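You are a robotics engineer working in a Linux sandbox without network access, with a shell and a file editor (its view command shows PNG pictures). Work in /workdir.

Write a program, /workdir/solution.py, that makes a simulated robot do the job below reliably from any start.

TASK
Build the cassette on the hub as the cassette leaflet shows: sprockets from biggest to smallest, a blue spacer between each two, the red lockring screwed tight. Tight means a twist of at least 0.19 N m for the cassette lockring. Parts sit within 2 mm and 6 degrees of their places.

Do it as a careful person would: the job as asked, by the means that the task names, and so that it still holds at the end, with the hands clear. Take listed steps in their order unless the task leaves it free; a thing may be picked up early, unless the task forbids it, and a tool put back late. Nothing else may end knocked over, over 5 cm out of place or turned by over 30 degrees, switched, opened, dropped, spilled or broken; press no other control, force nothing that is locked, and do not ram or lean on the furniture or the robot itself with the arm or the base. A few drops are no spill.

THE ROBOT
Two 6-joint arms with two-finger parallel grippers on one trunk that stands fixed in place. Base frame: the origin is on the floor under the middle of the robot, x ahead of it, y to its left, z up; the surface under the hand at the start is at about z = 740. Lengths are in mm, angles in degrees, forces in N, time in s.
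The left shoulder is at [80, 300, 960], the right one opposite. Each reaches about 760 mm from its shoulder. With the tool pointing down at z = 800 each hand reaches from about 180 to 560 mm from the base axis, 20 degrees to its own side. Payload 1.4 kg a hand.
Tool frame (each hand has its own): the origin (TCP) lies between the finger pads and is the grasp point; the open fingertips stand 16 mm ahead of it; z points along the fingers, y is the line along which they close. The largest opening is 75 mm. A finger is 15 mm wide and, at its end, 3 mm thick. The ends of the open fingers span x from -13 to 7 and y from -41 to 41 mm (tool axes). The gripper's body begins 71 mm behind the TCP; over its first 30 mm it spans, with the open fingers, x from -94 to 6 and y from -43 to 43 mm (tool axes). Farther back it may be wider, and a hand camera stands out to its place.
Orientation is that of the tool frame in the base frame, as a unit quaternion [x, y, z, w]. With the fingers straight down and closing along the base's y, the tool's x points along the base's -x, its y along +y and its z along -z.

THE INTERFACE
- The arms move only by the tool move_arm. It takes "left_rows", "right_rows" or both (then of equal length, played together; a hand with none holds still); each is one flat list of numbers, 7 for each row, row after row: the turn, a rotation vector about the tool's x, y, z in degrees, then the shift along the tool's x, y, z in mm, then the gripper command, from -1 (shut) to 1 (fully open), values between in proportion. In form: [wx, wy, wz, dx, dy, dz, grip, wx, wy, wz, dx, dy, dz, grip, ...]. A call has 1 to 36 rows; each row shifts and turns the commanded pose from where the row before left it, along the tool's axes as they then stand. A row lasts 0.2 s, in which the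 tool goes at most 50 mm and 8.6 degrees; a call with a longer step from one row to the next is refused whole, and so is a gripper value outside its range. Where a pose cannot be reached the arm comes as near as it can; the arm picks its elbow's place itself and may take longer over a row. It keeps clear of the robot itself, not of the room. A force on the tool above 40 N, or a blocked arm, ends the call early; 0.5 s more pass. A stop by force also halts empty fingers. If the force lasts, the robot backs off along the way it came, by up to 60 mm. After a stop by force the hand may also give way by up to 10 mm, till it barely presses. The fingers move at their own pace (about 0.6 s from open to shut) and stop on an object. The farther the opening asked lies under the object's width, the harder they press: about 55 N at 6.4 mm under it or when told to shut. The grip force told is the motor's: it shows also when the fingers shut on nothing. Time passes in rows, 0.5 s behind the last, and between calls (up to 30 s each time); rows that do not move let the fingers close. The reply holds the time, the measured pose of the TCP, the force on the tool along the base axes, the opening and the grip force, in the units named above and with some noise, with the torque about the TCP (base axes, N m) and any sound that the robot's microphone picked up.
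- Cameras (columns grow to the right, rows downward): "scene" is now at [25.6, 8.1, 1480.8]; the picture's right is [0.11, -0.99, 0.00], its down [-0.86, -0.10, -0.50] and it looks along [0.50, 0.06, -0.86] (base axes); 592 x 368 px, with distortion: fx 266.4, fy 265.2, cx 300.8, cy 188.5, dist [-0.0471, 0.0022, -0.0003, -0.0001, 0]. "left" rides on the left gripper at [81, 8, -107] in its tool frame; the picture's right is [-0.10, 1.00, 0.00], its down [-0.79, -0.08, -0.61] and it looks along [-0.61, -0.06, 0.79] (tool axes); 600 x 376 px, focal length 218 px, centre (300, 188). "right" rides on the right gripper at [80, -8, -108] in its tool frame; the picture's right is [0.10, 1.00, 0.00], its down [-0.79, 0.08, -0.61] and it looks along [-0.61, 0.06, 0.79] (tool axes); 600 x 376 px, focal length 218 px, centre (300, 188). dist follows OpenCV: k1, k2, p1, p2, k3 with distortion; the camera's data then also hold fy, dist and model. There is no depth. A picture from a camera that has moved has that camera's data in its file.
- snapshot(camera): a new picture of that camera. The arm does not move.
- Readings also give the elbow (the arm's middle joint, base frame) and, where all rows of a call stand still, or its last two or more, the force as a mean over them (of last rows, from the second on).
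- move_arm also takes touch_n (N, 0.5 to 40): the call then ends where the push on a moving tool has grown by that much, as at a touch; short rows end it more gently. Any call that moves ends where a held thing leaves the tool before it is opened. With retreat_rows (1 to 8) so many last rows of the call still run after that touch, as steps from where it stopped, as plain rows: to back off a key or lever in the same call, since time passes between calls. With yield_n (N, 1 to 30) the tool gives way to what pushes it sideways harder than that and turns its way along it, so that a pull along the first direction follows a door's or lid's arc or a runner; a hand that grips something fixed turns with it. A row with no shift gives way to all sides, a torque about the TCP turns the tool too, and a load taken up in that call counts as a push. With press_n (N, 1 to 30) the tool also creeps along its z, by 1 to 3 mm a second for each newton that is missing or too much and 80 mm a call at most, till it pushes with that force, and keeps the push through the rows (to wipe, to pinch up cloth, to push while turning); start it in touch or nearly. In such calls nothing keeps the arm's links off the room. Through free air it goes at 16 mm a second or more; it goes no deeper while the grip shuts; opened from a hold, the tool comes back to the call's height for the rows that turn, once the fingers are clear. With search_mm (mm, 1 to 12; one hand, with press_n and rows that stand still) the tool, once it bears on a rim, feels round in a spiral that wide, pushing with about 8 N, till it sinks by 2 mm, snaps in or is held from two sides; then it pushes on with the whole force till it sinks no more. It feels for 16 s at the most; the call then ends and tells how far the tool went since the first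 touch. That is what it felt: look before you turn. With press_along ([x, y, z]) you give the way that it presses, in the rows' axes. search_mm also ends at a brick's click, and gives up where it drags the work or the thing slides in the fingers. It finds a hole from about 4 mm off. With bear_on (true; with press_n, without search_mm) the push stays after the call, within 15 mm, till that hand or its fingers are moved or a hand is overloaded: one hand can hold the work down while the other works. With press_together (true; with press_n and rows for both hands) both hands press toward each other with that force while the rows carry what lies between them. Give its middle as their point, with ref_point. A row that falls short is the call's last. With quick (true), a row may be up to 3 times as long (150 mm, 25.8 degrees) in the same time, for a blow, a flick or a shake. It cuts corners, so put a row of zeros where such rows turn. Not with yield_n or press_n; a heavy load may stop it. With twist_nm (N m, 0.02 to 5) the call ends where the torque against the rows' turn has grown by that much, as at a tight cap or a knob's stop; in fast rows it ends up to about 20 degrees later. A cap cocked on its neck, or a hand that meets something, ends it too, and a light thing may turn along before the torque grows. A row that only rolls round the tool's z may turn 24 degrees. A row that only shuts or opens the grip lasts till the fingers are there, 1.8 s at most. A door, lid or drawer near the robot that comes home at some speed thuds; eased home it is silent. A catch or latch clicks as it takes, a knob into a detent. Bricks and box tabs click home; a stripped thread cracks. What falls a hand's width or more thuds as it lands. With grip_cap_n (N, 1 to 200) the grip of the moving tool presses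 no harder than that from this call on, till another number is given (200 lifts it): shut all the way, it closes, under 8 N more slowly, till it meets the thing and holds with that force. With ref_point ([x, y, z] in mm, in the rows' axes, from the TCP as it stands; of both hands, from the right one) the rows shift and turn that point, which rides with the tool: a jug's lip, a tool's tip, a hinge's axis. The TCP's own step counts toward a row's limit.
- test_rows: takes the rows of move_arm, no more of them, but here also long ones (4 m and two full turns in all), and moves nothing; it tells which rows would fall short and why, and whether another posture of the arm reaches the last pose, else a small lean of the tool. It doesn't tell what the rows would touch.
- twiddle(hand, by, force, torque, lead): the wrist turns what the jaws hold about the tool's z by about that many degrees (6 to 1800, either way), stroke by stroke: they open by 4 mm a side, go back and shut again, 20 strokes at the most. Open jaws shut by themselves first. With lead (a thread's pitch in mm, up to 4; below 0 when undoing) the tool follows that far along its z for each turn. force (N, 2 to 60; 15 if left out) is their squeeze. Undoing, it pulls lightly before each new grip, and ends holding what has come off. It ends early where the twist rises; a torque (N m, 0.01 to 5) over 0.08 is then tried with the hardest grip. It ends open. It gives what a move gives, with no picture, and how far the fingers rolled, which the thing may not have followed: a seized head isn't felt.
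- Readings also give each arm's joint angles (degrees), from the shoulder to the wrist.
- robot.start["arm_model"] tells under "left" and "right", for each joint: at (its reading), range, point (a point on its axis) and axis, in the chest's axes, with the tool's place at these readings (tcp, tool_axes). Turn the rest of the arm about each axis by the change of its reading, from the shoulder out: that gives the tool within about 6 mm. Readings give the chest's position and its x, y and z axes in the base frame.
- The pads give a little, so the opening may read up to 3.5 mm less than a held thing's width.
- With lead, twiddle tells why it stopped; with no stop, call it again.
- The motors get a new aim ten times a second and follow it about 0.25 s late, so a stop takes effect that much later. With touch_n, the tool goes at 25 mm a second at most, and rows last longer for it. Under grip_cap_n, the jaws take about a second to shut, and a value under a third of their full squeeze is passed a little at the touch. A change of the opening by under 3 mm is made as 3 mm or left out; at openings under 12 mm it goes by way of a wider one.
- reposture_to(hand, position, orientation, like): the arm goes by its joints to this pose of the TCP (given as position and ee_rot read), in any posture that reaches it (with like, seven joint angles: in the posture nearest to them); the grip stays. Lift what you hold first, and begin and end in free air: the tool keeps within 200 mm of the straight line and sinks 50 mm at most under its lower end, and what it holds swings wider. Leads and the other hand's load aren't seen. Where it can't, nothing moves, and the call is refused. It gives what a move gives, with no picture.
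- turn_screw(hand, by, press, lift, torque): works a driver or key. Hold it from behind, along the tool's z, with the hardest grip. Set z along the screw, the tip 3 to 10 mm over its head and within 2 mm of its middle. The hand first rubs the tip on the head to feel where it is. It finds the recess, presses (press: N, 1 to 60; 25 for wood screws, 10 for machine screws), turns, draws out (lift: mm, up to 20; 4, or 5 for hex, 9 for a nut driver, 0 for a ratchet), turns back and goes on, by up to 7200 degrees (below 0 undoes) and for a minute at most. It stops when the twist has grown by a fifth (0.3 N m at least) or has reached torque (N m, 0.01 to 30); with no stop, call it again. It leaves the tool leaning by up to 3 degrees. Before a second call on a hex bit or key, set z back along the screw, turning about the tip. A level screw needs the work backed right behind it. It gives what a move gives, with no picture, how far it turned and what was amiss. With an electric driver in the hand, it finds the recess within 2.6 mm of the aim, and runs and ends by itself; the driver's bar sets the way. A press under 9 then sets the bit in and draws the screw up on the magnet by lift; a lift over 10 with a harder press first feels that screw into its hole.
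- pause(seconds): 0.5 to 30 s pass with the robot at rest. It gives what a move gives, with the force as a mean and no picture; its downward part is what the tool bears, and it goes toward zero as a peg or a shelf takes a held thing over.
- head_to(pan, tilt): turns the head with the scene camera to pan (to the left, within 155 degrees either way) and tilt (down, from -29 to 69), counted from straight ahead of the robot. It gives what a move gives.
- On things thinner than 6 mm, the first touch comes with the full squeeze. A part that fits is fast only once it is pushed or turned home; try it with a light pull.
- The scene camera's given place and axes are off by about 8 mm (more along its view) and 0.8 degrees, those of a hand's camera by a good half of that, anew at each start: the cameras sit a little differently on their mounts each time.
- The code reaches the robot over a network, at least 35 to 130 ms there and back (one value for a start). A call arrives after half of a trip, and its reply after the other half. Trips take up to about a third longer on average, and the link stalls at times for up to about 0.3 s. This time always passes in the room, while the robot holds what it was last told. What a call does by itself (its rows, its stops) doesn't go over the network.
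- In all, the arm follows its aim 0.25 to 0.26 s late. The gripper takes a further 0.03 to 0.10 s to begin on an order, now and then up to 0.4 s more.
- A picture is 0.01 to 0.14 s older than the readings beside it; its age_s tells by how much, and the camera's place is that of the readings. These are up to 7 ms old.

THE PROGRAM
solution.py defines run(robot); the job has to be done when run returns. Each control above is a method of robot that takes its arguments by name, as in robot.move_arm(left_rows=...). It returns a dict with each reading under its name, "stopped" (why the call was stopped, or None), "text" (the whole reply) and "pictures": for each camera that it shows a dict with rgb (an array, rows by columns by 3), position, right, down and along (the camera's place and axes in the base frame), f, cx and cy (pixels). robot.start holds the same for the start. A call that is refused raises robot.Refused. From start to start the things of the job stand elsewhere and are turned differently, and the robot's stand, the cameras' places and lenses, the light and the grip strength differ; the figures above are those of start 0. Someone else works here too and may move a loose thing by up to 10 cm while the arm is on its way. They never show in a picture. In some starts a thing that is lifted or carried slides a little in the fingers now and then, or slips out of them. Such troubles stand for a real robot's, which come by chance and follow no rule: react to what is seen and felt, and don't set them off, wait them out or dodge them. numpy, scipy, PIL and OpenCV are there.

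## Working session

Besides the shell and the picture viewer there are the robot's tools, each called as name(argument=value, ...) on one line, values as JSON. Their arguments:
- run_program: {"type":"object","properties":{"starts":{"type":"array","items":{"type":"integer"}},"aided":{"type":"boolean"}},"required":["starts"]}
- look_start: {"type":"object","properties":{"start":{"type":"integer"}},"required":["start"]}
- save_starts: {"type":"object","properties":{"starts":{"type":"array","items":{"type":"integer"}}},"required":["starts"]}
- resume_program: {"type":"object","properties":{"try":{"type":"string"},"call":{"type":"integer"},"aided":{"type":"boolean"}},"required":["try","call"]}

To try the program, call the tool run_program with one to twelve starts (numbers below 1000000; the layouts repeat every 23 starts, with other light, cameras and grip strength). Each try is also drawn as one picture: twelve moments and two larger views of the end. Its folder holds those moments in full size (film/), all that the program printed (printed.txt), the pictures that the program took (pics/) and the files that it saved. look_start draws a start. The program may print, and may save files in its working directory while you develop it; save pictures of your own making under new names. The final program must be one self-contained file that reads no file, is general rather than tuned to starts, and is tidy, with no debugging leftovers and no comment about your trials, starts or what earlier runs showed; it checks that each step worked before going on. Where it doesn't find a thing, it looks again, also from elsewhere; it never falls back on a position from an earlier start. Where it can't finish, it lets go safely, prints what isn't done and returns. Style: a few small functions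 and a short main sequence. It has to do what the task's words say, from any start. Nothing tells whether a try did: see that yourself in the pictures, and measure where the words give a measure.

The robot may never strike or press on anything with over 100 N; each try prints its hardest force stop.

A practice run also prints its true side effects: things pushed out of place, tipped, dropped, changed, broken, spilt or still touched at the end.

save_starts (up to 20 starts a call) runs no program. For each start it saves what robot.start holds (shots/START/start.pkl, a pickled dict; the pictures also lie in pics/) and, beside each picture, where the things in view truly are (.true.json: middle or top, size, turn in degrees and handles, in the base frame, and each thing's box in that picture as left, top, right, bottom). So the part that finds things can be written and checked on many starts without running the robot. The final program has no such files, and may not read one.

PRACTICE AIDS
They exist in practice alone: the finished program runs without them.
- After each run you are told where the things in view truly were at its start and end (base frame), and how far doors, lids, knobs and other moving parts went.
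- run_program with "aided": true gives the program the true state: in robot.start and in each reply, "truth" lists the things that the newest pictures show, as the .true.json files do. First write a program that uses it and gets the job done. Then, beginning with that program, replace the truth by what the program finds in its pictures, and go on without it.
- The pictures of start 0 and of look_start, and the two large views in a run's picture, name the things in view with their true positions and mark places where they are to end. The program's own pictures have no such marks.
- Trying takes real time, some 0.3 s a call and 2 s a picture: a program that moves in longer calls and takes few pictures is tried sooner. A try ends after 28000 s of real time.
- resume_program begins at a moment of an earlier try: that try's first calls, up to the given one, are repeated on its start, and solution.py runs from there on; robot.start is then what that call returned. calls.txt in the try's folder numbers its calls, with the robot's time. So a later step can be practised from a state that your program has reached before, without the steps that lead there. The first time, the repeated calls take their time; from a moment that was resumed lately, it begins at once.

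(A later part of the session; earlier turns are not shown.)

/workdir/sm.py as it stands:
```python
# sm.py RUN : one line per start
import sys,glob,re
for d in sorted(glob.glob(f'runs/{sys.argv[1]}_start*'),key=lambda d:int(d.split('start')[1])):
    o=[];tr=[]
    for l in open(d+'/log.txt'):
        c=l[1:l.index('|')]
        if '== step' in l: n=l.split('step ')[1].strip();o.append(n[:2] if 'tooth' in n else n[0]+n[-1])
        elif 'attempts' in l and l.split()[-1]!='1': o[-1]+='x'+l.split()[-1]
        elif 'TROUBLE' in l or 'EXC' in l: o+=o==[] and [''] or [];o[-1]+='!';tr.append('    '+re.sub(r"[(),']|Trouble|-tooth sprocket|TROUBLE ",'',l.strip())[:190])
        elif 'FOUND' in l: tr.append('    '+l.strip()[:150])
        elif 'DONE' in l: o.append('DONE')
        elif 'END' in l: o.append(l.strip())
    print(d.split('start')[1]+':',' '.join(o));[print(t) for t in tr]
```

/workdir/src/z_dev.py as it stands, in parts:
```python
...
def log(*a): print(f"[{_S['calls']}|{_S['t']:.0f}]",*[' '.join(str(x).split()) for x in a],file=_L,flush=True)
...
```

run_program(starts=[0,1,2,3,4,5,6,7,8,9,10,13])

```text
start 0: the program ran to its end; ended at 1527 s after 1079 calls; force stops 0; side effects: none; picture: runs/022_start0/film.png
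truly, at the start (base frame, mm): twenty-eight tooth sprocket middle [548.0, 152.0, 811.0], turned -85.0 degrees; cassette spacer middle [494.0, -98.0, 763.0], turned -85.0 degrees; twenty-five tooth sprocket middle [527.0, 400.0, 805.0], turned -85.0 degrees; cassette spacer middle [500.0, -173.0, 763.0], turned -85.0 degrees; twenty-three tooth sprocket middle [588.0, -305.0, 801.0], turned -85.0 degrees; cassette spacer middle [506.0, -247.0, 763.0], turned -85.0 degrees; twenty-one tooth sprocket middle [567.0, -65.0, 797.0], turned -85.0 degrees; cassette spacer middle [513.0, -322.0, 763.0], turned -85.0 degrees; nineteen tooth sprocket middle [537.0, 278.0, 793.0], turned -85.0 degrees; cassette spacer middle [419.0, -104.0, 763.0], turned -85.0 degrees; seventeen tooth sprocket middle [577.0, -182.0, 789.0], turned -85.0 degrees; cassette spacer middle [425.0, -179.0, 763.0], turned -85.0 degrees; fifteen tooth sprocket middle [420.0, 316.0, 763.0], turned 20.0 degrees; cassette spacer middle [432.0, -254.0, 763.0], turned -85.0 degrees; fourteen tooth sprocket middle [412.0, 408.0, 763.0], turned 13.0 degrees; cassette spacer middle [438.0, -328.0, 763.0], turned -85.0 degrees
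truly, at the end (base frame, mm): twenty-eight tooth sprocket middle [432.0, 27.0, 850.0], turned -86.0 degrees; twenty-five tooth sprocket middle [432.0, 27.0, 855.0], turned -45.0 degrees; twenty-three tooth sprocket middle [432.0, 28.0, 859.0], turned 34.0 degrees; twenty-one tooth sprocket middle [432.0, 27.0, 864.0], turned 113.0 degrees; cassette spacer middle [432.0, 27.0, 884.0], turned -45.0 degrees; nineteen tooth sprocket middle [432.0, 27.0, 868.0], turned -7.0 degrees; seventeen tooth sprocket middle [432.0, 27.0, 873.0], turned 114.0 degrees; fifteen tooth sprocket middle [432.0, 27.0, 877.0], turned -7.0 degrees; fourteen tooth sprocket middle [432.0, 27.0, 881.0], turned -45.0 degrees; thirteen tooth sprocket middle [432.0, 27.0, 886.0], turned -5.0 degrees; cassette lockring middle [432.0, 27.0, 893.0], turned -114.0 degrees; hub in its jig middle [432.0, 27.0, 826.0], turned -85.0 degrees; cassette board middle [482.0, 32.0, 755.0], turned -85.0 degrees; cassette leaflet middle [743.0, 278.0, 873.0], turned -78.0 degrees

start 1: the program ran to its end; ended at 556 s after 341 calls; force stops 0; side effects: none; picture: runs/022_start1/film.png
truly, at the start (base frame, mm): twenty-eight tooth sprocket middle [559.0, 131.0, 811.0], turned -87.0 degrees; cassette spacer middle [494.0, -116.0, 763.0], turned -87.0 degrees; cassette spacer middle [497.0, -191.0, 763.0], turned -87.0 degrees; twenty-three tooth sprocket middle [579.0, -327.0, 801.0], turned -87.0 degrees; cassette spacer middle [500.0, -266.0, 763.0], turned -87.0 degrees; twenty-one tooth sprocket middle [568.0, -86.0, 797.0], turned -87.0 degrees; cassette spacer middle [504.0, -341.0, 763.0], turned -87.0 degrees; nineteen tooth sprocket middle [553.0, 257.0, 793.0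], turned -87.0 degrees; cassette spacer middle [419.0, -120.0, 763.0], turned -87.0 degrees; seventeen tooth sprocket middle [574.0, -204.0, 789.0], turned -87.0 degrees; cassette spacer middle [422.0, -195.0, 763.0], turned -87.0 degrees; fifteen tooth sprocket middle [437.0, 300.0, 763.0], turned 18.0 degrees; cassette spacer middle [425.0, -270.0, 763.0], turned -87.0 degrees; fourteen tooth sprocket middle [433.0, 392.0, 763.0], turned 11.0 degrees; cassette spacer middle [429.0, -344.0, 763.0], turned -87.0 degrees; thirteen tooth sprocket middle [441.0, 210.0, 763.0], turned 4.0 degrees
truly, at the end (base frame, mm): twenty-eight tooth sprocket middle [405.0, 13.0, 850.0], turned -86.0 degrees; cassette spacer middle [464.0, -113.0, 763.0], turned -85.0 degrees; twenty-five tooth sprocket middle [405.0, 13.0, 855.0], turned -5.0 degrees; cassette spacer middle [470.0, -188.0, 763.0], turned -85.0 degrees; twenty-three tooth sprocket middle [405.0, 13.0, 859.0], turned 114.0 degrees; cassette spacer middle [476.0, -263.0, 763.0], turned -85.0 degrees; twenty-one tooth sprocket middle [539.0, -80.0, 797.0], turned -85.0 degrees; cassette spacer middle [482.0, -338.0, 763.0], turned -85.0 degrees; nineteen tooth sprocket middle [512.0, 261.0, 793.0], turned -96.0 degrees; seventeen tooth sprocket middle [549.0, -198.0, 789.0], turned -101.0 degrees; fifteen tooth sprocket middle [393.0, 301.0, 763.0], turned 20.0 degrees; cassette spacer middle [405.0, 13.0, 861.0], turned -57.0 degrees; fourteen tooth sprocket middle [385.0, 393.0, 763.0], turned 13.0 degrees; cassette spacer middle [405.0, 13.0, 864.0], turned -38.0 degrees; thirteen tooth sprocket middle [400.0, 211.0, 763.0], turned 6.0 degrees; cassette lockring middle [406.0, 131.0, 761.0], turned -85.0 degrees

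start 2: the program ran to its end; ended at 811 s after 528 calls; force stops 0; side effects: none; picture: runs/022_start2/film.png
truly, at the start (base frame, mm): twenty-eight tooth sprocket middle [588.0, 33.0, 811.0], turned -97.0 degrees; cassette spacer middle [483.0, -200.0, 763.0], turned -97.0 degrees; twenty-five tooth sprocket middle [618.0, 280.0, 805.0], turned -97.0 degrees; cassette spacer middle [474.0, -275.0, 763.0], turned -97.0 degrees; twenty-three tooth sprocket middle [533.0, -422.0, 801.0], turned -97.0 degrees; cassette spacer middle [465.0, -349.0, 763.0], turned -97.0 degrees; twenty-one tooth sprocket middle [562.0, -183.0, 797.0], turned -97.0 degrees; cassette spacer middle [456.0, -424.0, 763.0], turned -97.0 degrees; nineteen tooth sprocket middle [604.0, 159.0, 793.0], turned -97.0 degrees; cassette spacer middle [409.0, -191.0, 763.0], turned -97.0 degrees; seventeen tooth sprocket middle [548.0, -300.0, 789.0], turned -97.0 degrees; cassette spacer middle [400.0, -266.0, 763.0], turned -97.0 degrees; fifteen tooth sprocket middle [496.0, 220.0, 763.0], turned 8.0 degrees; cassette spacer middle [391.0, -340.0, 763.0], turned -97.0 degrees; cassette spacer middle [382.0, -414.0, 763.0], turned -97.0 degrees; thirteen tooth sprocket middle [486.0, 131.0, 763.0], turned -6.0 degrees
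truly, at the end (base frame, mm): twenty-eight tooth sprocket middle [428.0, -60.0, 850.0], turned -95.0 degrees; cassette spacer middle [468.0, -193.0, 763.0], turned -94.0 degrees; twenty-five tooth sprocket middle [428.0, -60.0, 855.0], turned -94.0 degrees; cassette spacer middle [435.0, -60.0, 885.0], turned -70.0 degrees; twenty-three tooth sprocket middle [428.0, -59.0, 859.0], turned 26.0 degrees; cassette spacer middle [458.0, -343.0, 763.0], turned -94.0 degrees; twenty-one tooth sprocket middle [428.0, -59.0, 864.0], turned 106.0 degrees; cassette spacer middle [453.0, -417.0, 763.0], turned -94.0 degrees; nineteen tooth sprocket middle [570.0, 170.0, 793.0], turned -94.0 degrees; seventeen tooth sprocket middle [708.0, -274.0, 772.0], turned -115.0 degrees; fifteen tooth sprocket middle [459.0, 227.0, 763.0], turned 11.0 degrees; fourteen tooth sprocket middle [465.0, 319.0, 763.0], turned 4.0 degrees; cassette spacer middle [428.0, -60.0, 866.0], turned -45.0 degrees; thirteen tooth sprocket middle [453.0, 137.0, 763.0], turned -3.0 degrees; cassette lockring middle [448.0, 58.0, 761.0], turned -94.0 degrees; hub in its jig middle [428.0, -59.0, 826.0], turned -94.0 degrees

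start 3: the program ran to its end; ended at 1310 s after 876 calls; force stops 0; side effects: none; picture: runs/022_start3/film.png
truly, at the start (base frame, mm): twenty-eight tooth sprocket middle [593.0, 160.0, 811.0], turned -93.0 degrees; cassette spacer middle [504.0, -80.0, 763.0], turned -93.0 degrees; twenty-five tooth sprocket middle [607.0, 407.0, 805.0], turned -93.0 degrees; cassette spacer middle [500.0, -155.0, 763.0], turned -93.0 degrees; twenty-three tooth sprocket middle [568.0, -299.0, 801.0], turned -93.0 degrees; cassette spacer middle [496.0, -230.0, 763.0], turned -93.0 degrees; twenty-one tooth sprocket middle [581.0, -58.0, 797.0], turned -93.0 degrees; cassette spacer middle [492.0, -305.0, 763.0], turned -93.0 degrees; nineteen tooth sprocket middle [600.0, 286.0, 793.0], turned -93.0 degrees; cassette spacer middle [429.0, -76.0, 763.0], turned -93.0 degrees; seventeen tooth sprocket middle [575.0, -176.0, 789.0], turned -93.0 degrees; cassette spacer middle [425.0, -151.0, 763.0], turned -93.0 degrees; fifteen tooth sprocket middle [489.0, 340.0, 763.0], turned 12.0 degrees; cassette spacer middle [421.0, -226.0, 763.0], turned -93.0 degrees; fourteen tooth sprocket middle [494.0, 432.0, 763.0], turned 5.0 degrees; cassette spacer middle [417.0, -301.0, 763.0], turned -93.0 degrees
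truly, at the end (base frame, mm): twenty-eight tooth sprocket middle [461.0, 52.0, 850.0], turned -95.0 degrees; twenty-five tooth sprocket middle [461.0, 53.0, 855.0], turned -14.0 degrees; twenty-three tooth sprocket middle [461.0, 53.0, 859.0], turned 106.0 degrees; twenty-one tooth sprocket middle [461.0, 53.0, 864.0], turned 105.0 degrees; cassette spacer middle [462.0, 52.0, 884.0], turned -42.0 degrees; nineteen tooth sprocket middle [461.0, 53.0, 868.0], turned -94.0 degrees; seventeen tooth sprocket middle [461.0, 52.0, 873.0], turned 107.0 degrees; fifteen tooth sprocket middle [461.0, 53.0, 877.0], turned -14.0 degrees; fourteen tooth sprocket middle [461.0, 52.0, 881.0], turned -54.0 degrees; thirteen tooth sprocket middle [461.0, 52.0, 886.0], turned -14.0 degrees; cassette lockring middle [461.0, 53.0, 893.0], turned -123.0 degrees; hub in its jig middle [461.0, 53.0, 826.0], turned -93.0 degrees; cassette board middle [511.0, 50.0, 755.0], turned -93.0 degrees

start 4: the program ran to its end; ended at 1212 s after 818 calls; force stops 0; side effects: none; picture: runs/022_start4/film.png
truly, at the start (base frame, mm): twenty-eight tooth sprocket middle [558.0, 98.0, 811.0], turned -92.0 degrees; cassette spacer middle [473.0, -144.0, 763.0], turned -92.0 degrees; twenty-five tooth sprocket middle [566.0, 346.0, 805.0], turned -92.0 degrees; cassette spacer middle [471.0, -219.0, 763.0], turned -92.0 degrees; twenty-three tooth sprocket middle [542.0, -361.0, 801.0], turned -92.0 degrees; cassette spacer middle [468.0, -294.0, 763.0], turned -92.0 degrees; twenty-one tooth sprocket middle [550.0, -120.0, 797.0], turned -92.0 degrees; cassette spacer middle [465.0, -369.0, 763.0], turned -92.0 degrees; nineteen tooth sprocket middle [562.0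, 224.0, 793.0], turned -92.0 degrees; cassette spacer middle [398.0, -141.0, 763.0], turned -92.0 degrees; seventeen tooth sprocket middle [546.0, -238.0, 789.0], turned -92.0 degrees; cassette spacer middle [396.0, -216.0, 763.0], turned -92.0 degrees; fifteen tooth sprocket middle [450.0, 276.0, 763.0], turned 13.0 degrees; cassette spacer middle [393.0, -291.0, 763.0], turned -92.0 degrees; fourteen tooth sprocket middle [453.0, 368.0, 763.0], turned 6.0 degrees; cassette spacer middle [390.0, -366.0, 763.0], turned -92.0 degrees
truly, at the end (base frame, mm):

start 5: the program ran to its end; ended at 1011 s after 703 calls; force stops 0; side effects: none; picture: runs/022_start5/film.png
truly, at the start (base frame, mm): twenty-eight tooth sprocket middle [585.0, 125.0, 811.0], turned -94.0 degrees; cassette spacer middle [494.0, -115.0, 763.0], turned -94.0 degrees; twenty-five tooth sprocket middle [601.0, 372.0, 805.0], turned -94.0 degrees; cassette spacer middle [489.0, -190.0, 763.0], turned -94.0 degrees; twenty-three tooth sprocket middle [556.0, -333.0, 801.0], turned -94.0 degrees; cassette spacer middle [484.0, -264.0, 763.0], turned -94.0 degrees; twenty-one tooth sprocket middle [571.0, -93.0, 797.0], turned -94.0 degrees; cassette spacer middle [480.0, -339.0, 763.0], turned -94.0 degrees; nineteen tooth sprocket middle [593.0, 250.0, 793.0], turned -94.0 degrees; cassette spacer middle [419.0, -110.0, 763.0], turned -94.0 degrees; seventeen tooth sprocket middle [564.0, -211.0, 789.0], turned -94.0 degrees; cassette spacer middle [414.0, -185.0, 763.0], turned -94.0 degrees; fifteen tooth sprocket middle [482.0, 305.0, 763.0], turned 11.0 degrees; cassette spacer middle [410.0, -260.0, 763.0], turned -94.0 degrees; fourteen tooth sprocket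 middle [488.0, 397.0, 763.0], turned 4.0 degrees; cassette spacer middle [405.0, -335.0, 763.0], turned -94.0 degrees
truly, at the end (base frame, mm): twenty-eight tooth sprocket middle [451.0, 18.0, 850.0], turned -95.0 degrees; cassette spacer middle [451.0, 18.0, 868.0], turned -82.0 degrees; twenty-five tooth sprocket middle [451.0, 18.0, 855.0], turned -95.0 degrees; twenty-three tooth sprocket middle [451.0, 19.0, 859.0], turned 106.0 degrees; twenty-one tooth sprocket middle [570.0, -94.0, 797.0], turned -94.0 degrees; cassette spacer middle [451.0, 18.0, 880.0], turned -44.0 degrees; nineteen tooth sprocket middle [451.0, 19.0, 866.0], turned -95.0 degrees; seventeen tooth sprocket middle [562.0, -210.0, 789.0], turned -94.0 degrees; fifteen tooth sprocket middle [451.0, 19.0, 873.0], turned -15.0 degrees; fourteen tooth sprocket middle [451.0, 18.0, 877.0], turned -54.0 degrees; thirteen tooth sprocket middle [451.0, 19.0, 882.0], turned -13.0 degrees; cassette lockring middle [451.0, 19.0, 893.0], turned -124.0 degrees; hub in its jig middle [451.0, 19.0, 826.0], turned -94.0 degrees; cassette board middle [501.0, 15.0, 755.0], turned -94.0 degrees; cassette leaflet middle [761.0, 274.0, 873.0], turned -93.0 degrees

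start 6: the program ran to its end; ended at 388 s after 236 calls; force stops 0; side effects: none; picture: runs/022_start6/film.png
truly, at the start (base frame, mm): twenty-eight tooth sprocket middle [554.0, 53.0, 811.0], turned -96.0 degrees; cassette spacer middle [452.0, -182.0, 763.0], turned -96.0 degrees; twenty-five tooth sprocket middle [582.0, 299.0, 805.0], turned -96.0 degrees; cassette spacer middle [443.0, -256.0, 763.0], turned -96.0 degrees; twenty-three tooth sprocket middle [503.0, -403.0, 801.0], turned -96.0 degrees; cassette spacer middle [435.0, -331.0, 763.0], turned -96.0 degrees; twenty-one tooth sprocket middle [530.0, -164.0, 797.0], turned -96.0 degrees; cassette spacer middle [427.0, -405.0, 763.0], turned -96.0 degrees; nineteen tooth sprocket middle [568.0, 178.0, 793.0], turned -96.0 degrees; cassette spacer middle [377.0, -174.0, 763.0], turned -96.0 degrees; seventeen tooth sprocket middle [517.0, -281.0, 789.0], turned -96.0 degrees; cassette spacer middle [369.0, -248.0, 763.0], turned -96.0 degrees; fifteen tooth sprocket middle [460.0, 238.0, 763.0], turned 9.0 degrees; cassette spacer middle [360.0, -323.0, 763.0], turned -96.0 degrees; fourteen tooth sprocket middle [471.0, 330.0, 763.0], turned 2.0 degrees; cassette spacer middle [352.0, -397.0, 763.0], turned -96.0 degrees
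truly, at the end (base frame, mm): twenty-eight tooth sprocket middle [416.0, -47.0, 850.0], turned -97.0 degrees; cassette spacer middle [452.0, -182.0, 763.0], turned -96.0 degrees; twenty-five tooth sprocket middle [416.0, -46.0, 855.0], turned -16.0 degrees; cassette spacer middle [443.0, -256.0, 763.0], turned -96.0 degrees; twenty-three tooth sprocket middle [416.0, -46.0, 859.0], turned 104.0 degrees; cassette spacer middle [435.0, -331.0, 763.0], turned -96.0 degrees; twenty-one tooth sprocket middle [530.0, -164.0, 797.0], turned -96.0 degrees; cassette spacer middle [427.0, -405.0, 763.0], turned -96.0 degrees; nineteen tooth sprocket middle [568.0, 178.0, 793.0], turned -96.0 degrees; seventeen tooth sprocket middle [517.0, -281.0, 789.0], turned -96.0 degrees; cassette spacer middle [417.0, -47.0, 857.0], turned -66.0 degrees; fifteen tooth sprocket middle [460.0, 238.0, 763.0], turned 9.0 degrees; cassette spacer middle [416.0, -47.0, 861.0], turned -47.0 degrees; fourteen tooth sprocket middle [471.0, 330.0, 763.0], turned 2.0 degrees; cassette spacer middle [352.0, -397.0, 763.0], turned -96.0 degrees; thirteen tooth sprocket middle [450.0, 149.0, 763.0], turned -5.0 degrees

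start 7: the program ran to its end; ended at 1018 s after 661 calls; force stops 0; side effects: none; picture: runs/022_start7/film.png
truly, at the start (base frame, mm): twenty-eight tooth sprocket middle [603.0, 51.0, 811.0], turned -85.0 degrees; cassette spacer middle [550.0, -199.0, 763.0], turned -85.0 degrees; twenty-five tooth sprocket middle [580.0, 298.0, 805.0], turned -85.0 degrees; cassette spacer middle [557.0, -274.0, 763.0], turned -85.0 degrees; twenty-three tooth sprocket middle [646.0, -406.0, 801.0], turned -85.0 degrees; cassette spacer middle [564.0, -349.0, 763.0], turned -85.0 degrees; twenty-one tooth sprocket middle [623.0, -166.0, 797.0], turned -85.0 degrees; cassette spacer middle [571.0, -423.0, 763.0], turned -85.0 degrees; nineteen tooth sprocket middle [591.0, 177.0, 793.0], turned -85.0 degrees; cassette spacer middle [475.0, -206.0, 763.0], turned -85.0 degrees; seventeen tooth sprocket middle [634.0, -283.0, 789.0], turned -85.0 degrees; cassette spacer middle [482.0, -281.0, 763.0], turned -85.0 degrees; fifteen tooth sprocket middle [474.0, 214.0, 763.0], turned 20.0 degrees; cassette spacer middle [489.0, -356.0, 763.0], turned -85.0 degrees; fourteen tooth sprocket middle [465.0, 305.0, 763.0], turned 13.0 degrees; cassette spacer middle [496.0, -430.0, 763.0], turned -85.0 degrees
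truly, at the end (base frame, mm): twenty-eight tooth sprocket middle [489.0, -74.0, 850.0], turned -84.0 degrees; twenty-five tooth sprocket middle [489.0, -74.0, 855.0], turned -4.0 degrees; twenty-three tooth sprocket middle [489.0, -74.0, 859.0], turned -3.0 degrees; twenty-one tooth sprocket middle [489.0, -74.0, 864.0], turned 115.0 degrees; cassette spacer middle [489.0, -75.0, 884.0], turned -35.0 degrees; nineteen tooth sprocket middle [489.0, -74.0, 868.0], turned -4.0 degrees; seventeen tooth sprocket middle [489.0, -74.0, 873.0], turned 115.0 degrees; fifteen tooth sprocket middle [489.0, -74.0, 877.0], turned -6.0 degrees; fourteen tooth sprocket middle [489.0, -74.0, 881.0], turned -45.0 degrees; thirteen tooth sprocket middle [496.0, -81.0, 892.0], turned -3.0 degrees; cassette lockring middle [483.0, 50.0, 762.0], turned -82.0 degrees; hub in its jig middle [489.0, -74.0, 826.0], turned -85.0 degrees; cassette board middle [538.0, -69.0, 755.0], turned -85.0 degrees; cassette leaflet middle [749.0, 296.0, 873.0], turned -87.0 degrees

start 8: the program ran to its end; ended at 525 s after 311 calls; force stops 0; side effects: none; picture: runs/022_start8/film.png
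truly, at the start (base frame, mm): twenty-eight tooth sprocket middle [551.0, 152.0, 811.0], turned -85.0 degrees; cassette spacer middle [497.0, -98.0, 763.0], turned -85.0 degrees; twenty-five tooth sprocket middle [529.0, 399.0, 805.0], turned -85.0 degrees; cassette spacer middle [504.0, -173.0, 763.0], turned -85.0 degrees; twenty-three tooth sprocket middle [592.0, -305.0, 801.0], turned -85.0 degrees; cassette spacer middle [511.0, -248.0, 763.0], turned -85.0 degrees; twenty-one tooth sprocket middle [571.0, -65.0, 797.0], turned -85.0 degrees; cassette spacer middle [517.0, -323.0, 763.0], turned -85.0 degrees; nineteen tooth sprocket middle [540.0, 277.0, 793.0], turned -85.0 degrees; cassette spacer middle [423.0, -105.0, 763.0], turned -85.0 degrees; seventeen tooth sprocket middle [581.0, -183.0, 789.0], turned -85.0 degrees; cassette spacer middle [429.0, -180.0, 763.0], turned -85.0 degrees; fifteen tooth sprocket middle [423.0, 315.0, 763.0], turned 20.0 degrees; cassette spacer middle [436.0, -255.0, 763.0], turned -85.0 degrees; fourteen tooth sprocket middle [414.0, 407.0, 763.0], turned 13.0 degrees; cassette spacer middle [443.0, -329.0, 763.0], turned -85.0 degrees
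truly, at the end (base frame, mm):

start 9: the program ran to its end; ended at 1138 s after 758 calls; force stops 0; side effects: none; picture: runs/022_start9/film.png
truly, at the start (base frame, mm): twenty-eight tooth sprocket middle [585.0, 165.0, 811.0], turned -87.0 degrees; cassette spacer middle [523.0, -83.0, 763.0], turned -87.0 degrees; twenty-five tooth sprocket middle [571.0, 413.0, 805.0], turned -87.0 degrees; cassette spacer middle [527.0, -158.0, 763.0], turned -87.0 degrees; twenty-three tooth sprocket middle [611.0, -293.0, 801.0], turned -87.0 degrees; cassette spacer middle [531.0, -233.0, 763.0], turned -87.0 degrees; twenty-one tooth sprocket middle [597.0, -52.0, 797.0], turned -87.0 degrees; cassette spacer middle [536.0, -308.0, 763.0], turned -87.0 degrees; nineteen tooth sprocket middle [578.0, 291.0, 793.0], turned -87.0 degrees; cassette spacer middle [448.0, -88.0, 763.0], turned -87.0 degrees; seventeen tooth sprocket middle [604.0, -170.0, 789.0], turned -87.0 degrees; cassette spacer middle [452.0, -162.0, 763.0], turned -87.0 degrees; fifteen tooth sprocket middle [462.0, 333.0, 763.0], turned 18.0 degrees; cassette spacer middle [457.0, -237.0, 763.0], turned -87.0 degrees; fourteen tooth sprocket middle [457.0, 424.0, 763.0], turned 11.0 degrees; cassette spacer middle [461.0, -312.0, 763.0], turned -87.0 degrees
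truly, at the end (base frame, mm): twenty-eight tooth sprocket middle [466.0, 44.0, 850.0], turned -85.0 degrees; twenty-five tooth sprocket middle [466.0, 44.0, 855.0], turned -46.0 degrees; twenty-three tooth sprocket middle [466.0, 44.0, 859.0], turned 34.0 degrees; twenty-one tooth sprocket middle [466.0, 44.0, 864.0], turned 112.0 degrees; cassette spacer middle [466.0, 44.0, 884.0], turned -37.0 degrees; nineteen tooth sprocket middle [466.0, 44.0, 868.0], turned -7.0 degrees; seventeen tooth sprocket middle [466.0, 44.0, 873.0], turned 113.0 degrees; fifteen tooth sprocket middle [466.0, 44.0, 877.0], turned -7.0 degrees; fourteen tooth sprocket middle [466.0, 44.0, 881.0], turned -47.0 degrees; thirteen tooth sprocket middle [466.0, 44.0, 886.0], turned -8.0 degrees; cassette lockring middle [466.0, 44.0, 893.0], turned -116.0 degrees; hub in its jig middle [466.0, 44.0, 826.0], turned -87.0 degrees; cassette board middle [516.0, 47.0, 755.0], turned -87.0 degrees

start 10: the program ran to its end; ended at 1244 s after 838 calls; force stops 0; side effects: none; picture: runs/022_start10/film.png
truly, at the start (base frame, mm): twenty-eight tooth sprocket middle [565.0, 98.0, 811.0], turned -92.0 degrees; cassette spacer middle [483.0, -145.0, 763.0], turned -92.0 degrees; twenty-five tooth sprocket middle [572.0, 346.0, 805.0], turned -92.0 degrees; cassette spacer middle [480.0, -220.0, 763.0], turned -92.0 degrees; twenty-three tooth sprocket middle [553.0, -361.0, 801.0], turned -92.0 degrees; cassette spacer middle [478.0, -295.0, 763.0], turned -92.0 degrees; twenty-one tooth sprocket middle [559.0, -120.0, 797.0], turned -92.0 degrees; cassette spacer middle [476.0, -370.0, 763.0], turned -92.0 degrees; nineteen tooth sprocket middle [569.0,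 224.0, 793.0], turned -92.0 degrees; cassette spacer middle [408.0, -143.0, 763.0], turned -92.0 degrees; seventeen tooth sprocket middle [556.0, -238.0, 789.0], turned -92.0 degrees; cassette spacer middle [406.0, -218.0, 763.0], turned -92.0 degrees; fifteen tooth sprocket middle [456.0, 275.0, 763.0], turned 13.0 degrees; cassette spacer middle [403.0, -293.0, 763.0], turned -92.0 degrees; fourteen tooth sprocket middle [458.0, 367.0, 763.0], turned 6.0 degrees; cassette spacer middle [401.0, -368.0, 763.0], turned -92.0 degrees
truly, at the end (base frame, mm): twenty-eight tooth sprocket middle [437.0, -14.0, 850.0], turned -92.0 degrees; twenty-five tooth sprocket middle [437.0, -14.0, 855.0], turned -12.0 degrees; twenty-three tooth sprocket middle [437.0, -13.0, 859.0], turned 107.0 degrees; cassette spacer middle [437.0, -14.0, 877.0], turned -62.0 degrees; twenty-one tooth sprocket middle [559.0, -120.0, 797.0], turned -92.0 degrees; cassette spacer middle [443.0, -24.0, 891.0], turned -37.0 degrees; nineteen tooth sprocket middle [437.0, -14.0, 866.0], turned -12.0 degrees; seventeen tooth sprocket middle [436.0, -14.0, 870.0], turned 108.0 degrees; fifteen tooth sprocket middle [437.0, -13.0, 875.0], turned -11.0 degrees; fourteen tooth sprocket middle [442.0, -20.0, 891.0], turned -50.0 degrees; thirteen tooth sprocket middle [474.0, -87.0, 766.0], turned -2.0 degrees; cassette lockring middle [451.0, 104.0, 761.0], turned -92.0 degrees; hub in its jig middle [437.0, -14.0, 826.0], turned -92.0 degrees; cassette board middle [486.0, -15.0, 755.0], turned -92.0 degrees; cassette leaflet middle [728.0, 325.0, 873.0], turned -90.0 degrees

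start 13: the program ran to its end; ended at 1162 s after 832 calls; force stops 0; side effects: none; picture: runs/022_start13/film.png
truly, at the start (base frame, mm): twenty-eight tooth sprocket middle [522.0, 201.0, 811.0], turned -83.0 degrees; cassette spacer middle [476.0, -51.0, 763.0], turned -83.0 degrees; twenty-five tooth sprocket middle [493.0, 447.0, 805.0], turned -83.0 degrees; cassette spacer middle [485.0, -125.0, 763.0], turned -83.0 degrees; twenty-three tooth sprocket middle [577.0, -255.0, 801.0], turned -83.0 degrees; cassette spacer middle [494.0, -200.0, 763.0], turned -83.0 degrees; twenty-one tooth sprocket middle [548.0, -15.0, 797.0], turned -83.0 degrees; cassette spacer middle [503.0, -274.0, 763.0], turned -83.0 degrees; nineteen tooth sprocket middle [507.0, 326.0, 793.0], turned -83.0 degrees; cassette spacer middle [402.0, -60.0, 763.0], turned -83.0 degrees; seventeen tooth sprocket middle [562.0, -133.0, 789.0], turned -83.0 degrees; cassette spacer middle [410.0, -134.0, 763.0], turned -83.0 degrees; fifteen tooth sprocket middle [389.0, 360.0, 763.0], turned 22.0 degrees; cassette spacer middle [419.0, -209.0, 763.0], turned -83.0 degrees; fourteen tooth sprocket middle [378.0, 452.0, 763.0], turned 15.0 degrees; cassette spacer middle [428.0, -283.0, 763.0], turned -83.0 degrees
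truly, at the end (base frame, mm): twenty-eight tooth sprocket middle [410.0, 73.0, 850.0], turned -84.0 degrees; twenty-five tooth sprocket middle [469.0, 26.0, 773.0], turned -44.0 degrees; twenty-three tooth sprocket middle [410.0, 73.0, 857.0], turned 115.0 degrees; twenty-one tooth sprocket middle [411.0, 73.0, 862.0], turned -45.0 degrees; cassette spacer middle [411.0, 72.0, 881.0], turned -34.0 degrees; nineteen tooth sprocket middle [411.0, 73.0, 866.0], turned -42.0 degrees; seventeen tooth sprocket middle [410.0, 73.0, 870.0], turned 117.0 degrees; fifteen tooth sprocket middle [410.0, 73.0, 875.0], turned -3.0 degrees; fourteen tooth sprocket middle [410.0, 72.0, 879.0], turned -43.0 degrees; thirteen tooth sprocket middle [410.0, 73.0, 884.0], turned -3.0 degrees; cassette lockring middle [410.0, 73.0, 893.0], turned -134.0 degrees; hub in its jig middle [410.0, 73.0, 826.0], turned -83.0 degrees; cassette board middle [460.0, 79.0, 755.0], turned -83.0 degrees; cassette leaflet middle [718.0, 346.0, 873.0], turned -80.0 degrees
```

```bash
cd /workdir; python3 sm.py 022
```

```text
0: 28 s1 25x3 s2x2 23 s3 21 s4 19x3 s5 17 s6x2 15 s7! 14! s8! 13! lg DONE [1079|1527] END real 7801 cpu 142
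    [632|935] spacer 7 [step 948 put_on 891 thread_on 875] "it doesnt go onto the hub"
    [725|1057] 14 [step 948 put_on 891 thread_on 875] "it doesnt go onto the hub"
    [832|1190] spacer 8 [step 948 put_on 891 thread_on 875] "it doesnt go onto the hub"
    [927|1315] 13 [step 948 put_on 891 thread_on 875] "it doesnt go onto the hub"
1: 28 s1 25 s2 23 s3 21! s4x2 19! s5! 17! s6! [341|556] END real 819 cpu 72
    [242|382] 21 [step 947 hand_over 821 travel 666 follow 488 send 479] the right arm stopped: stopped in row 8 right hand: the held thing left the tool; the commanded pose is now the measured 
    [298|468] 19 [step 947 hand_over 821 travel 666 follow 488 send 479] the left arm stopped: stopped in row 9 left hand: the held thing left the tool; the commanded pose is now the measured on
    [309|491] spacer 5 [step 946 take 774] it is not where it was
    [320|516] 17 [step 946 take 774] it is not where it was
    [331|540] spacer 6 [step 946 take 774] it is not where it was
2: 28 s1 25 s2 23 s3x3 21 s4x3 19! s5! 17! s6! 15! [528|811] END real 1537 cpu 86
    [367|576] 19 [step 947 hand_over 821 travel 666 follow 488 send 479] the left arm stopped: stopped in row 10 left hand: the held thing left the tool; the commanded pose is now the measured o
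    [378|599] spacer 5 [step 946 take 774] it is not where it was
    [405|642] 17 [step 947 hand_over 821 travel 666 follow 488 send 479] the right arm stopped: stopped in row 13 right hand: the held thing left the tool; the commanded pose is now the measured
    [507|773] spacer 6 [step 948 put_on 891 thread_on 875] "it doesnt go onto the hub"
    [518|795] 15 [step 946 take 774] it is not where it was
3: 28 s1 25x2 s2 23 s3 21 s4 19 s5x2 17 s6 15! s7 14! s8! 13! lgx3 DONE [876|1310] END real 6115 cpu 132
    [505|777] 15 [step 948 put_on 904] it has not slid down to its place
    [570|874] 14 [step 948 put_on 904] it has not slid down to its place
    [654|989] spacer 8 [step 948 put_on 891 thread_on 875] "it doesnt go onto the hub"
    [729|1096] 13 [step 948 put_on 891 thread_on 875] "it doesnt go onto the hub"
4: 28 s1 25x2 s2 23 s3 21! s4 19 s5 17 s6 15x2 s7 14x2 s8x6 13! lg DONE [818|1212] END real 4146 cpu 124
    [238|394] 21 [step 947 hand_over 821 travel 666 follow 488 send 479] the left arm stopped: stopped in row 10 left hand: the held thing left the tool; the commanded pose is now the measured o
    [675|1011] 13 [step 948 put_on 891 thread_on 875] "it doesnt go onto the hub"
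5: 28 s1 25 s2x2 23 s3x2 21! s4 19 s5 17! s6 15 s7 14 s8 13 lg DONE [703|1011] END real 2950 cpu 112
    [242|380] 21 [step 946 take 771 travel 667] the left hand has no free way
    [375|572] 17 [step 946 take 784 see_held 793] it is not in the fingers
6: 28 s1 25 s2 23 s3 21!! [236|388] END real 718 cpu 49
    [233|384] 21 [step 946 take 771 travel 666 follow 488 send 479] the left arm stopped: out of reach
    [236|388] EXC [run 1049 _run 1035 _skipping 1046 park 674 travel 667] the left hand has no free way
7: 28 s1 25 s2 23 s3 21 s4 19x2 s5 17 s6 15x2 s7 14x3 s8 13x2 lg! [661|1018] END real 2271 cpu 118
    [651|1001] lockring [step 946 take 784 see_held 793] it is not in the fingers
8: 28 s1 25x2 s2! 23! s3! 21! s4! [311|525] END real 862 cpu 59
    [162|270] spacer 2 [step 948 put_on 891 thread_on 870 see_held 793] it is not in the fingers
    [213|355] 23 [step 948 put_on 904] it has not slid down to its place
    [241|408] spacer 3 [step 948 put_on 891 thread_on 870 see_held 793] it is not in the fingers
    [263|449] 21 [step 947 hand_over 821 travel 666 follow 488 send 479] the right arm stopped: stopped in row 13 right hand: the held thing left the tool; the commanded pose is now the measured
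    [301|506] spacer 4 [step 948 put_on 904] it has not slid down to its place
9: 28 s1 25 s2 23 s3 21 s4 19 s5 17 s6 15 s7 14 s8 13! lg DONE [758|1138] END real 3526 cpu 119
    [613|940] 13 [step 948 put_on 891 thread_on 875] "it doesnt go onto the hub"
10: 28 s1 25 s2 23 s3 21! s4 19 s5 17 s6 15x2 s7! 14! s8! 13! [838|1244] END real 5451 cpu 122
    [238|394] 21 [step 946 take 784 see_held 793] it is not in the fingers
    [527|828] spacer 7 [step 948 put_on 891 thread_on 875] "it doesnt go onto the hub"
    [625|957] 14 [step 948 put_on 891 thread_on 875] "it doesnt go onto the hub"
    [728|1086] spacer 8 [step 948 put_on 891 thread_on 875] "it doesnt go onto the hub"
    [828|1226] 13 [step 948 put_on 891 thread_on 875] "it doesnt go onto the hub"
13: 28 s1 25! s2x2 23 s3 21 s4x3 19 s5 17 s6 15 s7 14 s8 13! lgx2 DONE [832|1162] END real 4065 cpu 126
    [99|168] 25 [step 947 hand_over 826 travel 666 follow 488 send 479] the right arm stopped: stopped in row 13 left hand: the held thing left the tool; the commanded pose is now the measured o
    [668|951] 13 [step 948 put_on 891 thread_on 875] "it doesnt go onto the hub"
```

```bash
cd /workdir && cat > lg.sh <<'E'
# lg.sh RUN START fromcall tocall [all]
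awk -F'[][|]' -v a=$3 -v b=$4 '$2>=a&&$2<=b' runs/$1_start$2/log.txt | { [ -n "$5" ] && cat || grep -v 'board 0.[2-9][0-9] \['; } | sed 's/nudge \[[^]]*\] //; s/^\[\([0-9]*\)|[0-9]*\]/\1/; s/np.float64//; s/\[ /[/g; s/ \]/]/g' | cut -c1-160
E
sh lg.sh 022 1 222 256 all; echo; sh lg.sh 022 1 282 309 all
```

```text
222 pic222 r board 0.67 [0.9 0.2 1.1] hub 0.61 [0. 0.3 -0.1]
222 part 0.34 FAIL ONHUB [0.4 0.2 879.5] tilt [-0.3 0.3] phase -0.1 inhand [1.2 0.7 11.5] [0.2 0.1 -0.5]
222 part 0.36 ONHUB [-0.1 -0.3 879.9] tilt [0.4 1.] phase -0.1 inhand [1.7 0.6 11.] [0.5 1.1 -0.6]
222 force 60.3 attempts 1
223 down [-0. 0.2 1.9]
224 down [0.2 -0.2 1.5]
226 grip (53.5,) -> 53.4 0.1 q [40. 40. 59. 58. -1. 9.]
228 pic228 r board 0.63 [0.1 -0.1 -0.8] hub 0.63 [0. 0.3 -0.]
228 part 0.55 ONHUB [-0.2 -0.1 860.6] tilt [0. 0.1] phase -0.0
228 SEATED -0.62
228 == step 21-tooth sprocket
228 plan right [-34.6 15.] [21.4 51.8 112. -66.1 19.6 -80.5]
228 travel l rise 0 3
229 travel r rise 60 35
231 pic231 r board 0.36 [-0.7 2.7 -0.5] hub 0.00 FAIL [0. 0.3 -0.]
231 part 0.50 at [-0.3 -217.3 796.4] tilt [-57.3 0.2] phase 0.0
232 settle r 1 [-1.5 -1.3 -1.]
233 pic233 r board 0.27 [-0.5 2. 0.4] hub 0.00 FAIL [0. 0.3 -0.]
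233 part 0.51 at [-0.3 -217.1 796.2] tilt [-57.3 0.1] phase -1.8
236 settle r 3 [-0.5 0.1 -0.3]
237 pic237 r board 0.27 [-0.5 2. -0.] hub 0.00 FAIL [0. 0.3 -0.]
237 part 0.47 at [-0.4 -217.4 796.3] tilt [-57.3 0.2] phase -3.0
238 settle r 1 [0.1 -0.6 -0.2]
239 grip (0,) -> 30.3 59.7 q [21. 52. 112. -67. 19. -80.]
241 pic241 r board 0.17 FAIL [0. 0. 0.] hub 0.00 FAIL [0. 0.3 -0.]
241 part 0.38 at [-1.9 -217.8 806.6] tilt [-57.2 0.4] phase 12.5 inhand [1.7 26.9 18.1] [9.9 -3.5 1.9]
241 == hand_over 21-tooth sprocket
241 travel r rise 80 27
242 !! move_arm ['stopped in row 8 (right hand): the held thing left the tool; the commanded pose is now the measured one']
242 TROUBLE 21-tooth sprocket [('step', 947), ('hand_over', 821), ('travel', 666), ('follow', 488), ('send', 479)] Trouble('the right arm stopped: stopped in ro
243 grip (20.4,) -> 20.6 0.1 q [-5. 1. 99. 66. 1. -2.]
245 travel l rise 0 8
247 grip (16.0,) -> 16.0 0.0 q [23. 23. 113. -31. 17. -62.]
249 travel r rise 0 19
250 == step spacer 4
250 plan right [-20. 0.] [-7.3 28. 107.2 22.6 -1.1 6.2]
250 travel l rise 0 3
251 travel r rise 0 11
253 pic253 r board 0.06 FAIL [0. 0. 0.] hub 0.00 FAIL [0. 0.3 -0.]
253 part 0.47 at [-162.4 -470.3 763.] tilt [-0.6 0.2] phase 10.0
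254 settle r 1 [0.9 -0.6 1.4]
255 pic255 r board 0.12 FAIL [0. 0. 0.] hub 0.00 FAIL [0. 0.3 -0.]
255 part 0.52 at [-162.8 -470.9 762.6] tilt [-0.9 0.] phase 10.0

282 down [-1.3 -0.2 0.5]
284 grip (53.8,) -> 53.9 0.1 q [40. 40. 58. 60. 0. 7.]
286 pic286 r board 0.42 [2.6 1.7 0.1] hub 0.48 [-2.1 -1.7 0.6]
286 part 0.39 ONHUB [0.1 -0.1 863.2] tilt [-2.4 -0.8] phase -19.7
286 SEATED -0.52
286 == step 19-tooth sprocket
286 plan left [-27. -15.] [-5. 45.5 122.9 -58.5 -16.7 100.7]
286 travel r rise 0 20
287 travel l rise 0 28
289 pic289 l board 0.12 FAIL [0. 0. 0.] hub 0.11 FAIL [-2.1 -1.8 0.7]
289 part 0.42 at [-1.3 125.5 793.] tilt [-57.3 1.] phase 0.9
290 settle l 1 [-0.3 -1.6 -1.4]
291 pic291 l board 0.12 FAIL [0. 0. 0.] hub 0.00 FAIL [-2.1 -1.8 0.7]
291 part 0.43 at [-1.4 125.4 793.] tilt [-57.3 1.1] phase 0.5
293 settle l 2 [-0.4 -0.4 -1.]
294 pic294 l board 0.11 FAIL [0. 0. 0.] hub 0.00 FAIL [-2.1 -1.8 0.7]
294 part 0.46 at [-1.7 125.4 793.] tilt [-57.3 1.] phase -0.1
295 grip (0,) -> 24.5 59.7 q [-5. 46. 124. -59. -17. 102.]
297 pic297 l board 0.13 FAIL [0. 0. 0.] hub 0.10 FAIL [-2.1 -1.8 0.7]
297 part 0.39 at [-4.7 126.2 796.] tilt [-57.2 1.] phase 8.1 inhand [1. -25.9 18.4] [-9.6 -1.1 -2.8]
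297 == hand_over 19-tooth sprocket
297 travel l rise 120 31
298 !! move_arm ['stopped in row 9 (left hand): the held thing left the tool; the commanded pose is now the measured one']
298 TROUBLE 19-tooth sprocket [('step', 947), ('hand_over', 821), ('travel', 666), ('follow', 488), ('send', 479)] Trouble('the left arm stopped: stopped in row
299 grip (16.0,) -> 16.0 0.1 q [-9. 11. 118. -9. -17. 82.]
301 travel l rise 0 17
303 grip (69.9,) -> 69.9 0.0 q [2. -3. 101. 65. 1. 0.]
305 travel r rise 0 7
306 == step spacer 5
306 plan right [-20. 0.] [22.8 44.8 76.6 36.2 4.6 -7.6]
306 travel l rise 0 3
307 travel r rise 0 17
309 pic309 r board 0.04 FAIL [0. 0. 0.] hub 0.12 FAIL [-2.1 -1.8 0.7]
309 part 0.02 FAIL at [-76. -244. 763.] tilt [0. 0.] phase 10.0
309 TROUBLE spacer 5 [('step', 946), ('take', 774)] Trouble('it is not where it was')
```

```bash
cd /workdir && cat > t.py <<'E'
import glob,re
for d in sorted(glob.glob('runs/022_start*'),key=lambda d:int(d.split('start')[1])):
    t=open(d+'/log.txt').read();o=[]
    for blk in t.split('== step ')[1:]:
        if blk[:2] in('28','25','23','21','19','17'):
            m=re.search(r'plan (\w)\w+ \[ ?(\S+) (\S+?) ?\]',blk);g=re.search(r'grip \(0,\) -> (\S+)',blk)
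            ok='== put_on' in blk
            if m: o.append(f"{blk[:2]}{m[1]} t{-float(m[2]):.0f} l{abs(float(m[3])):.0f} w{g[1] if g else '-'}{'' if ok else ' XX'}")
    print(d.split('start')[1],' | '.join(o))
E
python3 t.py
```

```text
0 28l t28 l10 w45.2 | 25l t28 l10 w36.8 | 23r t28 l10 w32.8 | 21r t35 l15 w29.3 | 19l t35 l10 w25.8 | 17r t28 l10 w20.6
1 28l t28 l5 w45.6 | 25l t28 l10 w36.6 | 23r t28 l5 w32.8 | 21r t35 l15 w30.3 XX | 19l t27 l15 w24.5 XX | 17r t35 l10 w- XX
2 28l t28 l5 w44.6 | 25l t28 l5 w36.6 | 23r t28 l10 w32.5 | 21r t35 l15 w28.8 | 19l t28 l10 w25.1 XX | 17r t28 l10 w21.4 XX
3 28l t28 l10 w47.0 | 25l t28 l10 w37.0 | 23r t28 l5 w32.9 | 21r t35 l10 w29.5 | 19l t28 l10 w25.0 | 17r t28 l10 w20.4
4 28l t28 l5 w42.9 | 25l t28 l5 w37.1 | 23r t35 l10 w33.5 | 21l t27 l15 w28.5 XX | 19l t28 l10 w25.4 | 17r t27 l15 w20.3
5 28l t28 l5 w42.9 | 25l t28 l5 w37.1 | 23r t28 l10 w33.1 | 21l t28 l0 w- XX | 19l t28 l10 w24.6 | 17r t27 l15 w20.3 XX
6 28l t28 l5 w43.2 | 25l t28 l10 w36.8 | 23r t35 l10 w33.5 | 21l t27 l15 w- XX
7 28l t28 l5 w43.1 | 25l t35 l10 w37.6 | 23r t28 l5 w32.7 | 21r t35 l10 w30.2 | 19l t28 l10 w25.5 | 17r t28 l10 w21.1
8 28l t28 l5 w43.4 | 25l t28 l10 w36.8 | 23r t28 l10 w32.5 | 21r t35 l15 w30.6 XX
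9 28l t28 l5 w43.1 | 25l t28 l10 w36.6 | 23r t28 l5 w32.5 | 21r t35 l10 w30.1 | 19l t28 l10 w25.4 | 17r t28 l10 w21.1
10 28l t28 l5 w44.8 | 25l t28 l10 w37.0 | 23r t35 l10 w33.6 | 21r t34 l20 w29.7 XX | 19l t28 l10 w25.2 | 17r t27 l15 w20.1
13 28l t28 l10 w45.1 | 25l t35 l10 w37.5 XX | 23r t35 l10 w33.5 | 21l t35 l10 w28.1 | 19l t27 l15 w24.8 | 17r t27 l15 w20.0
```

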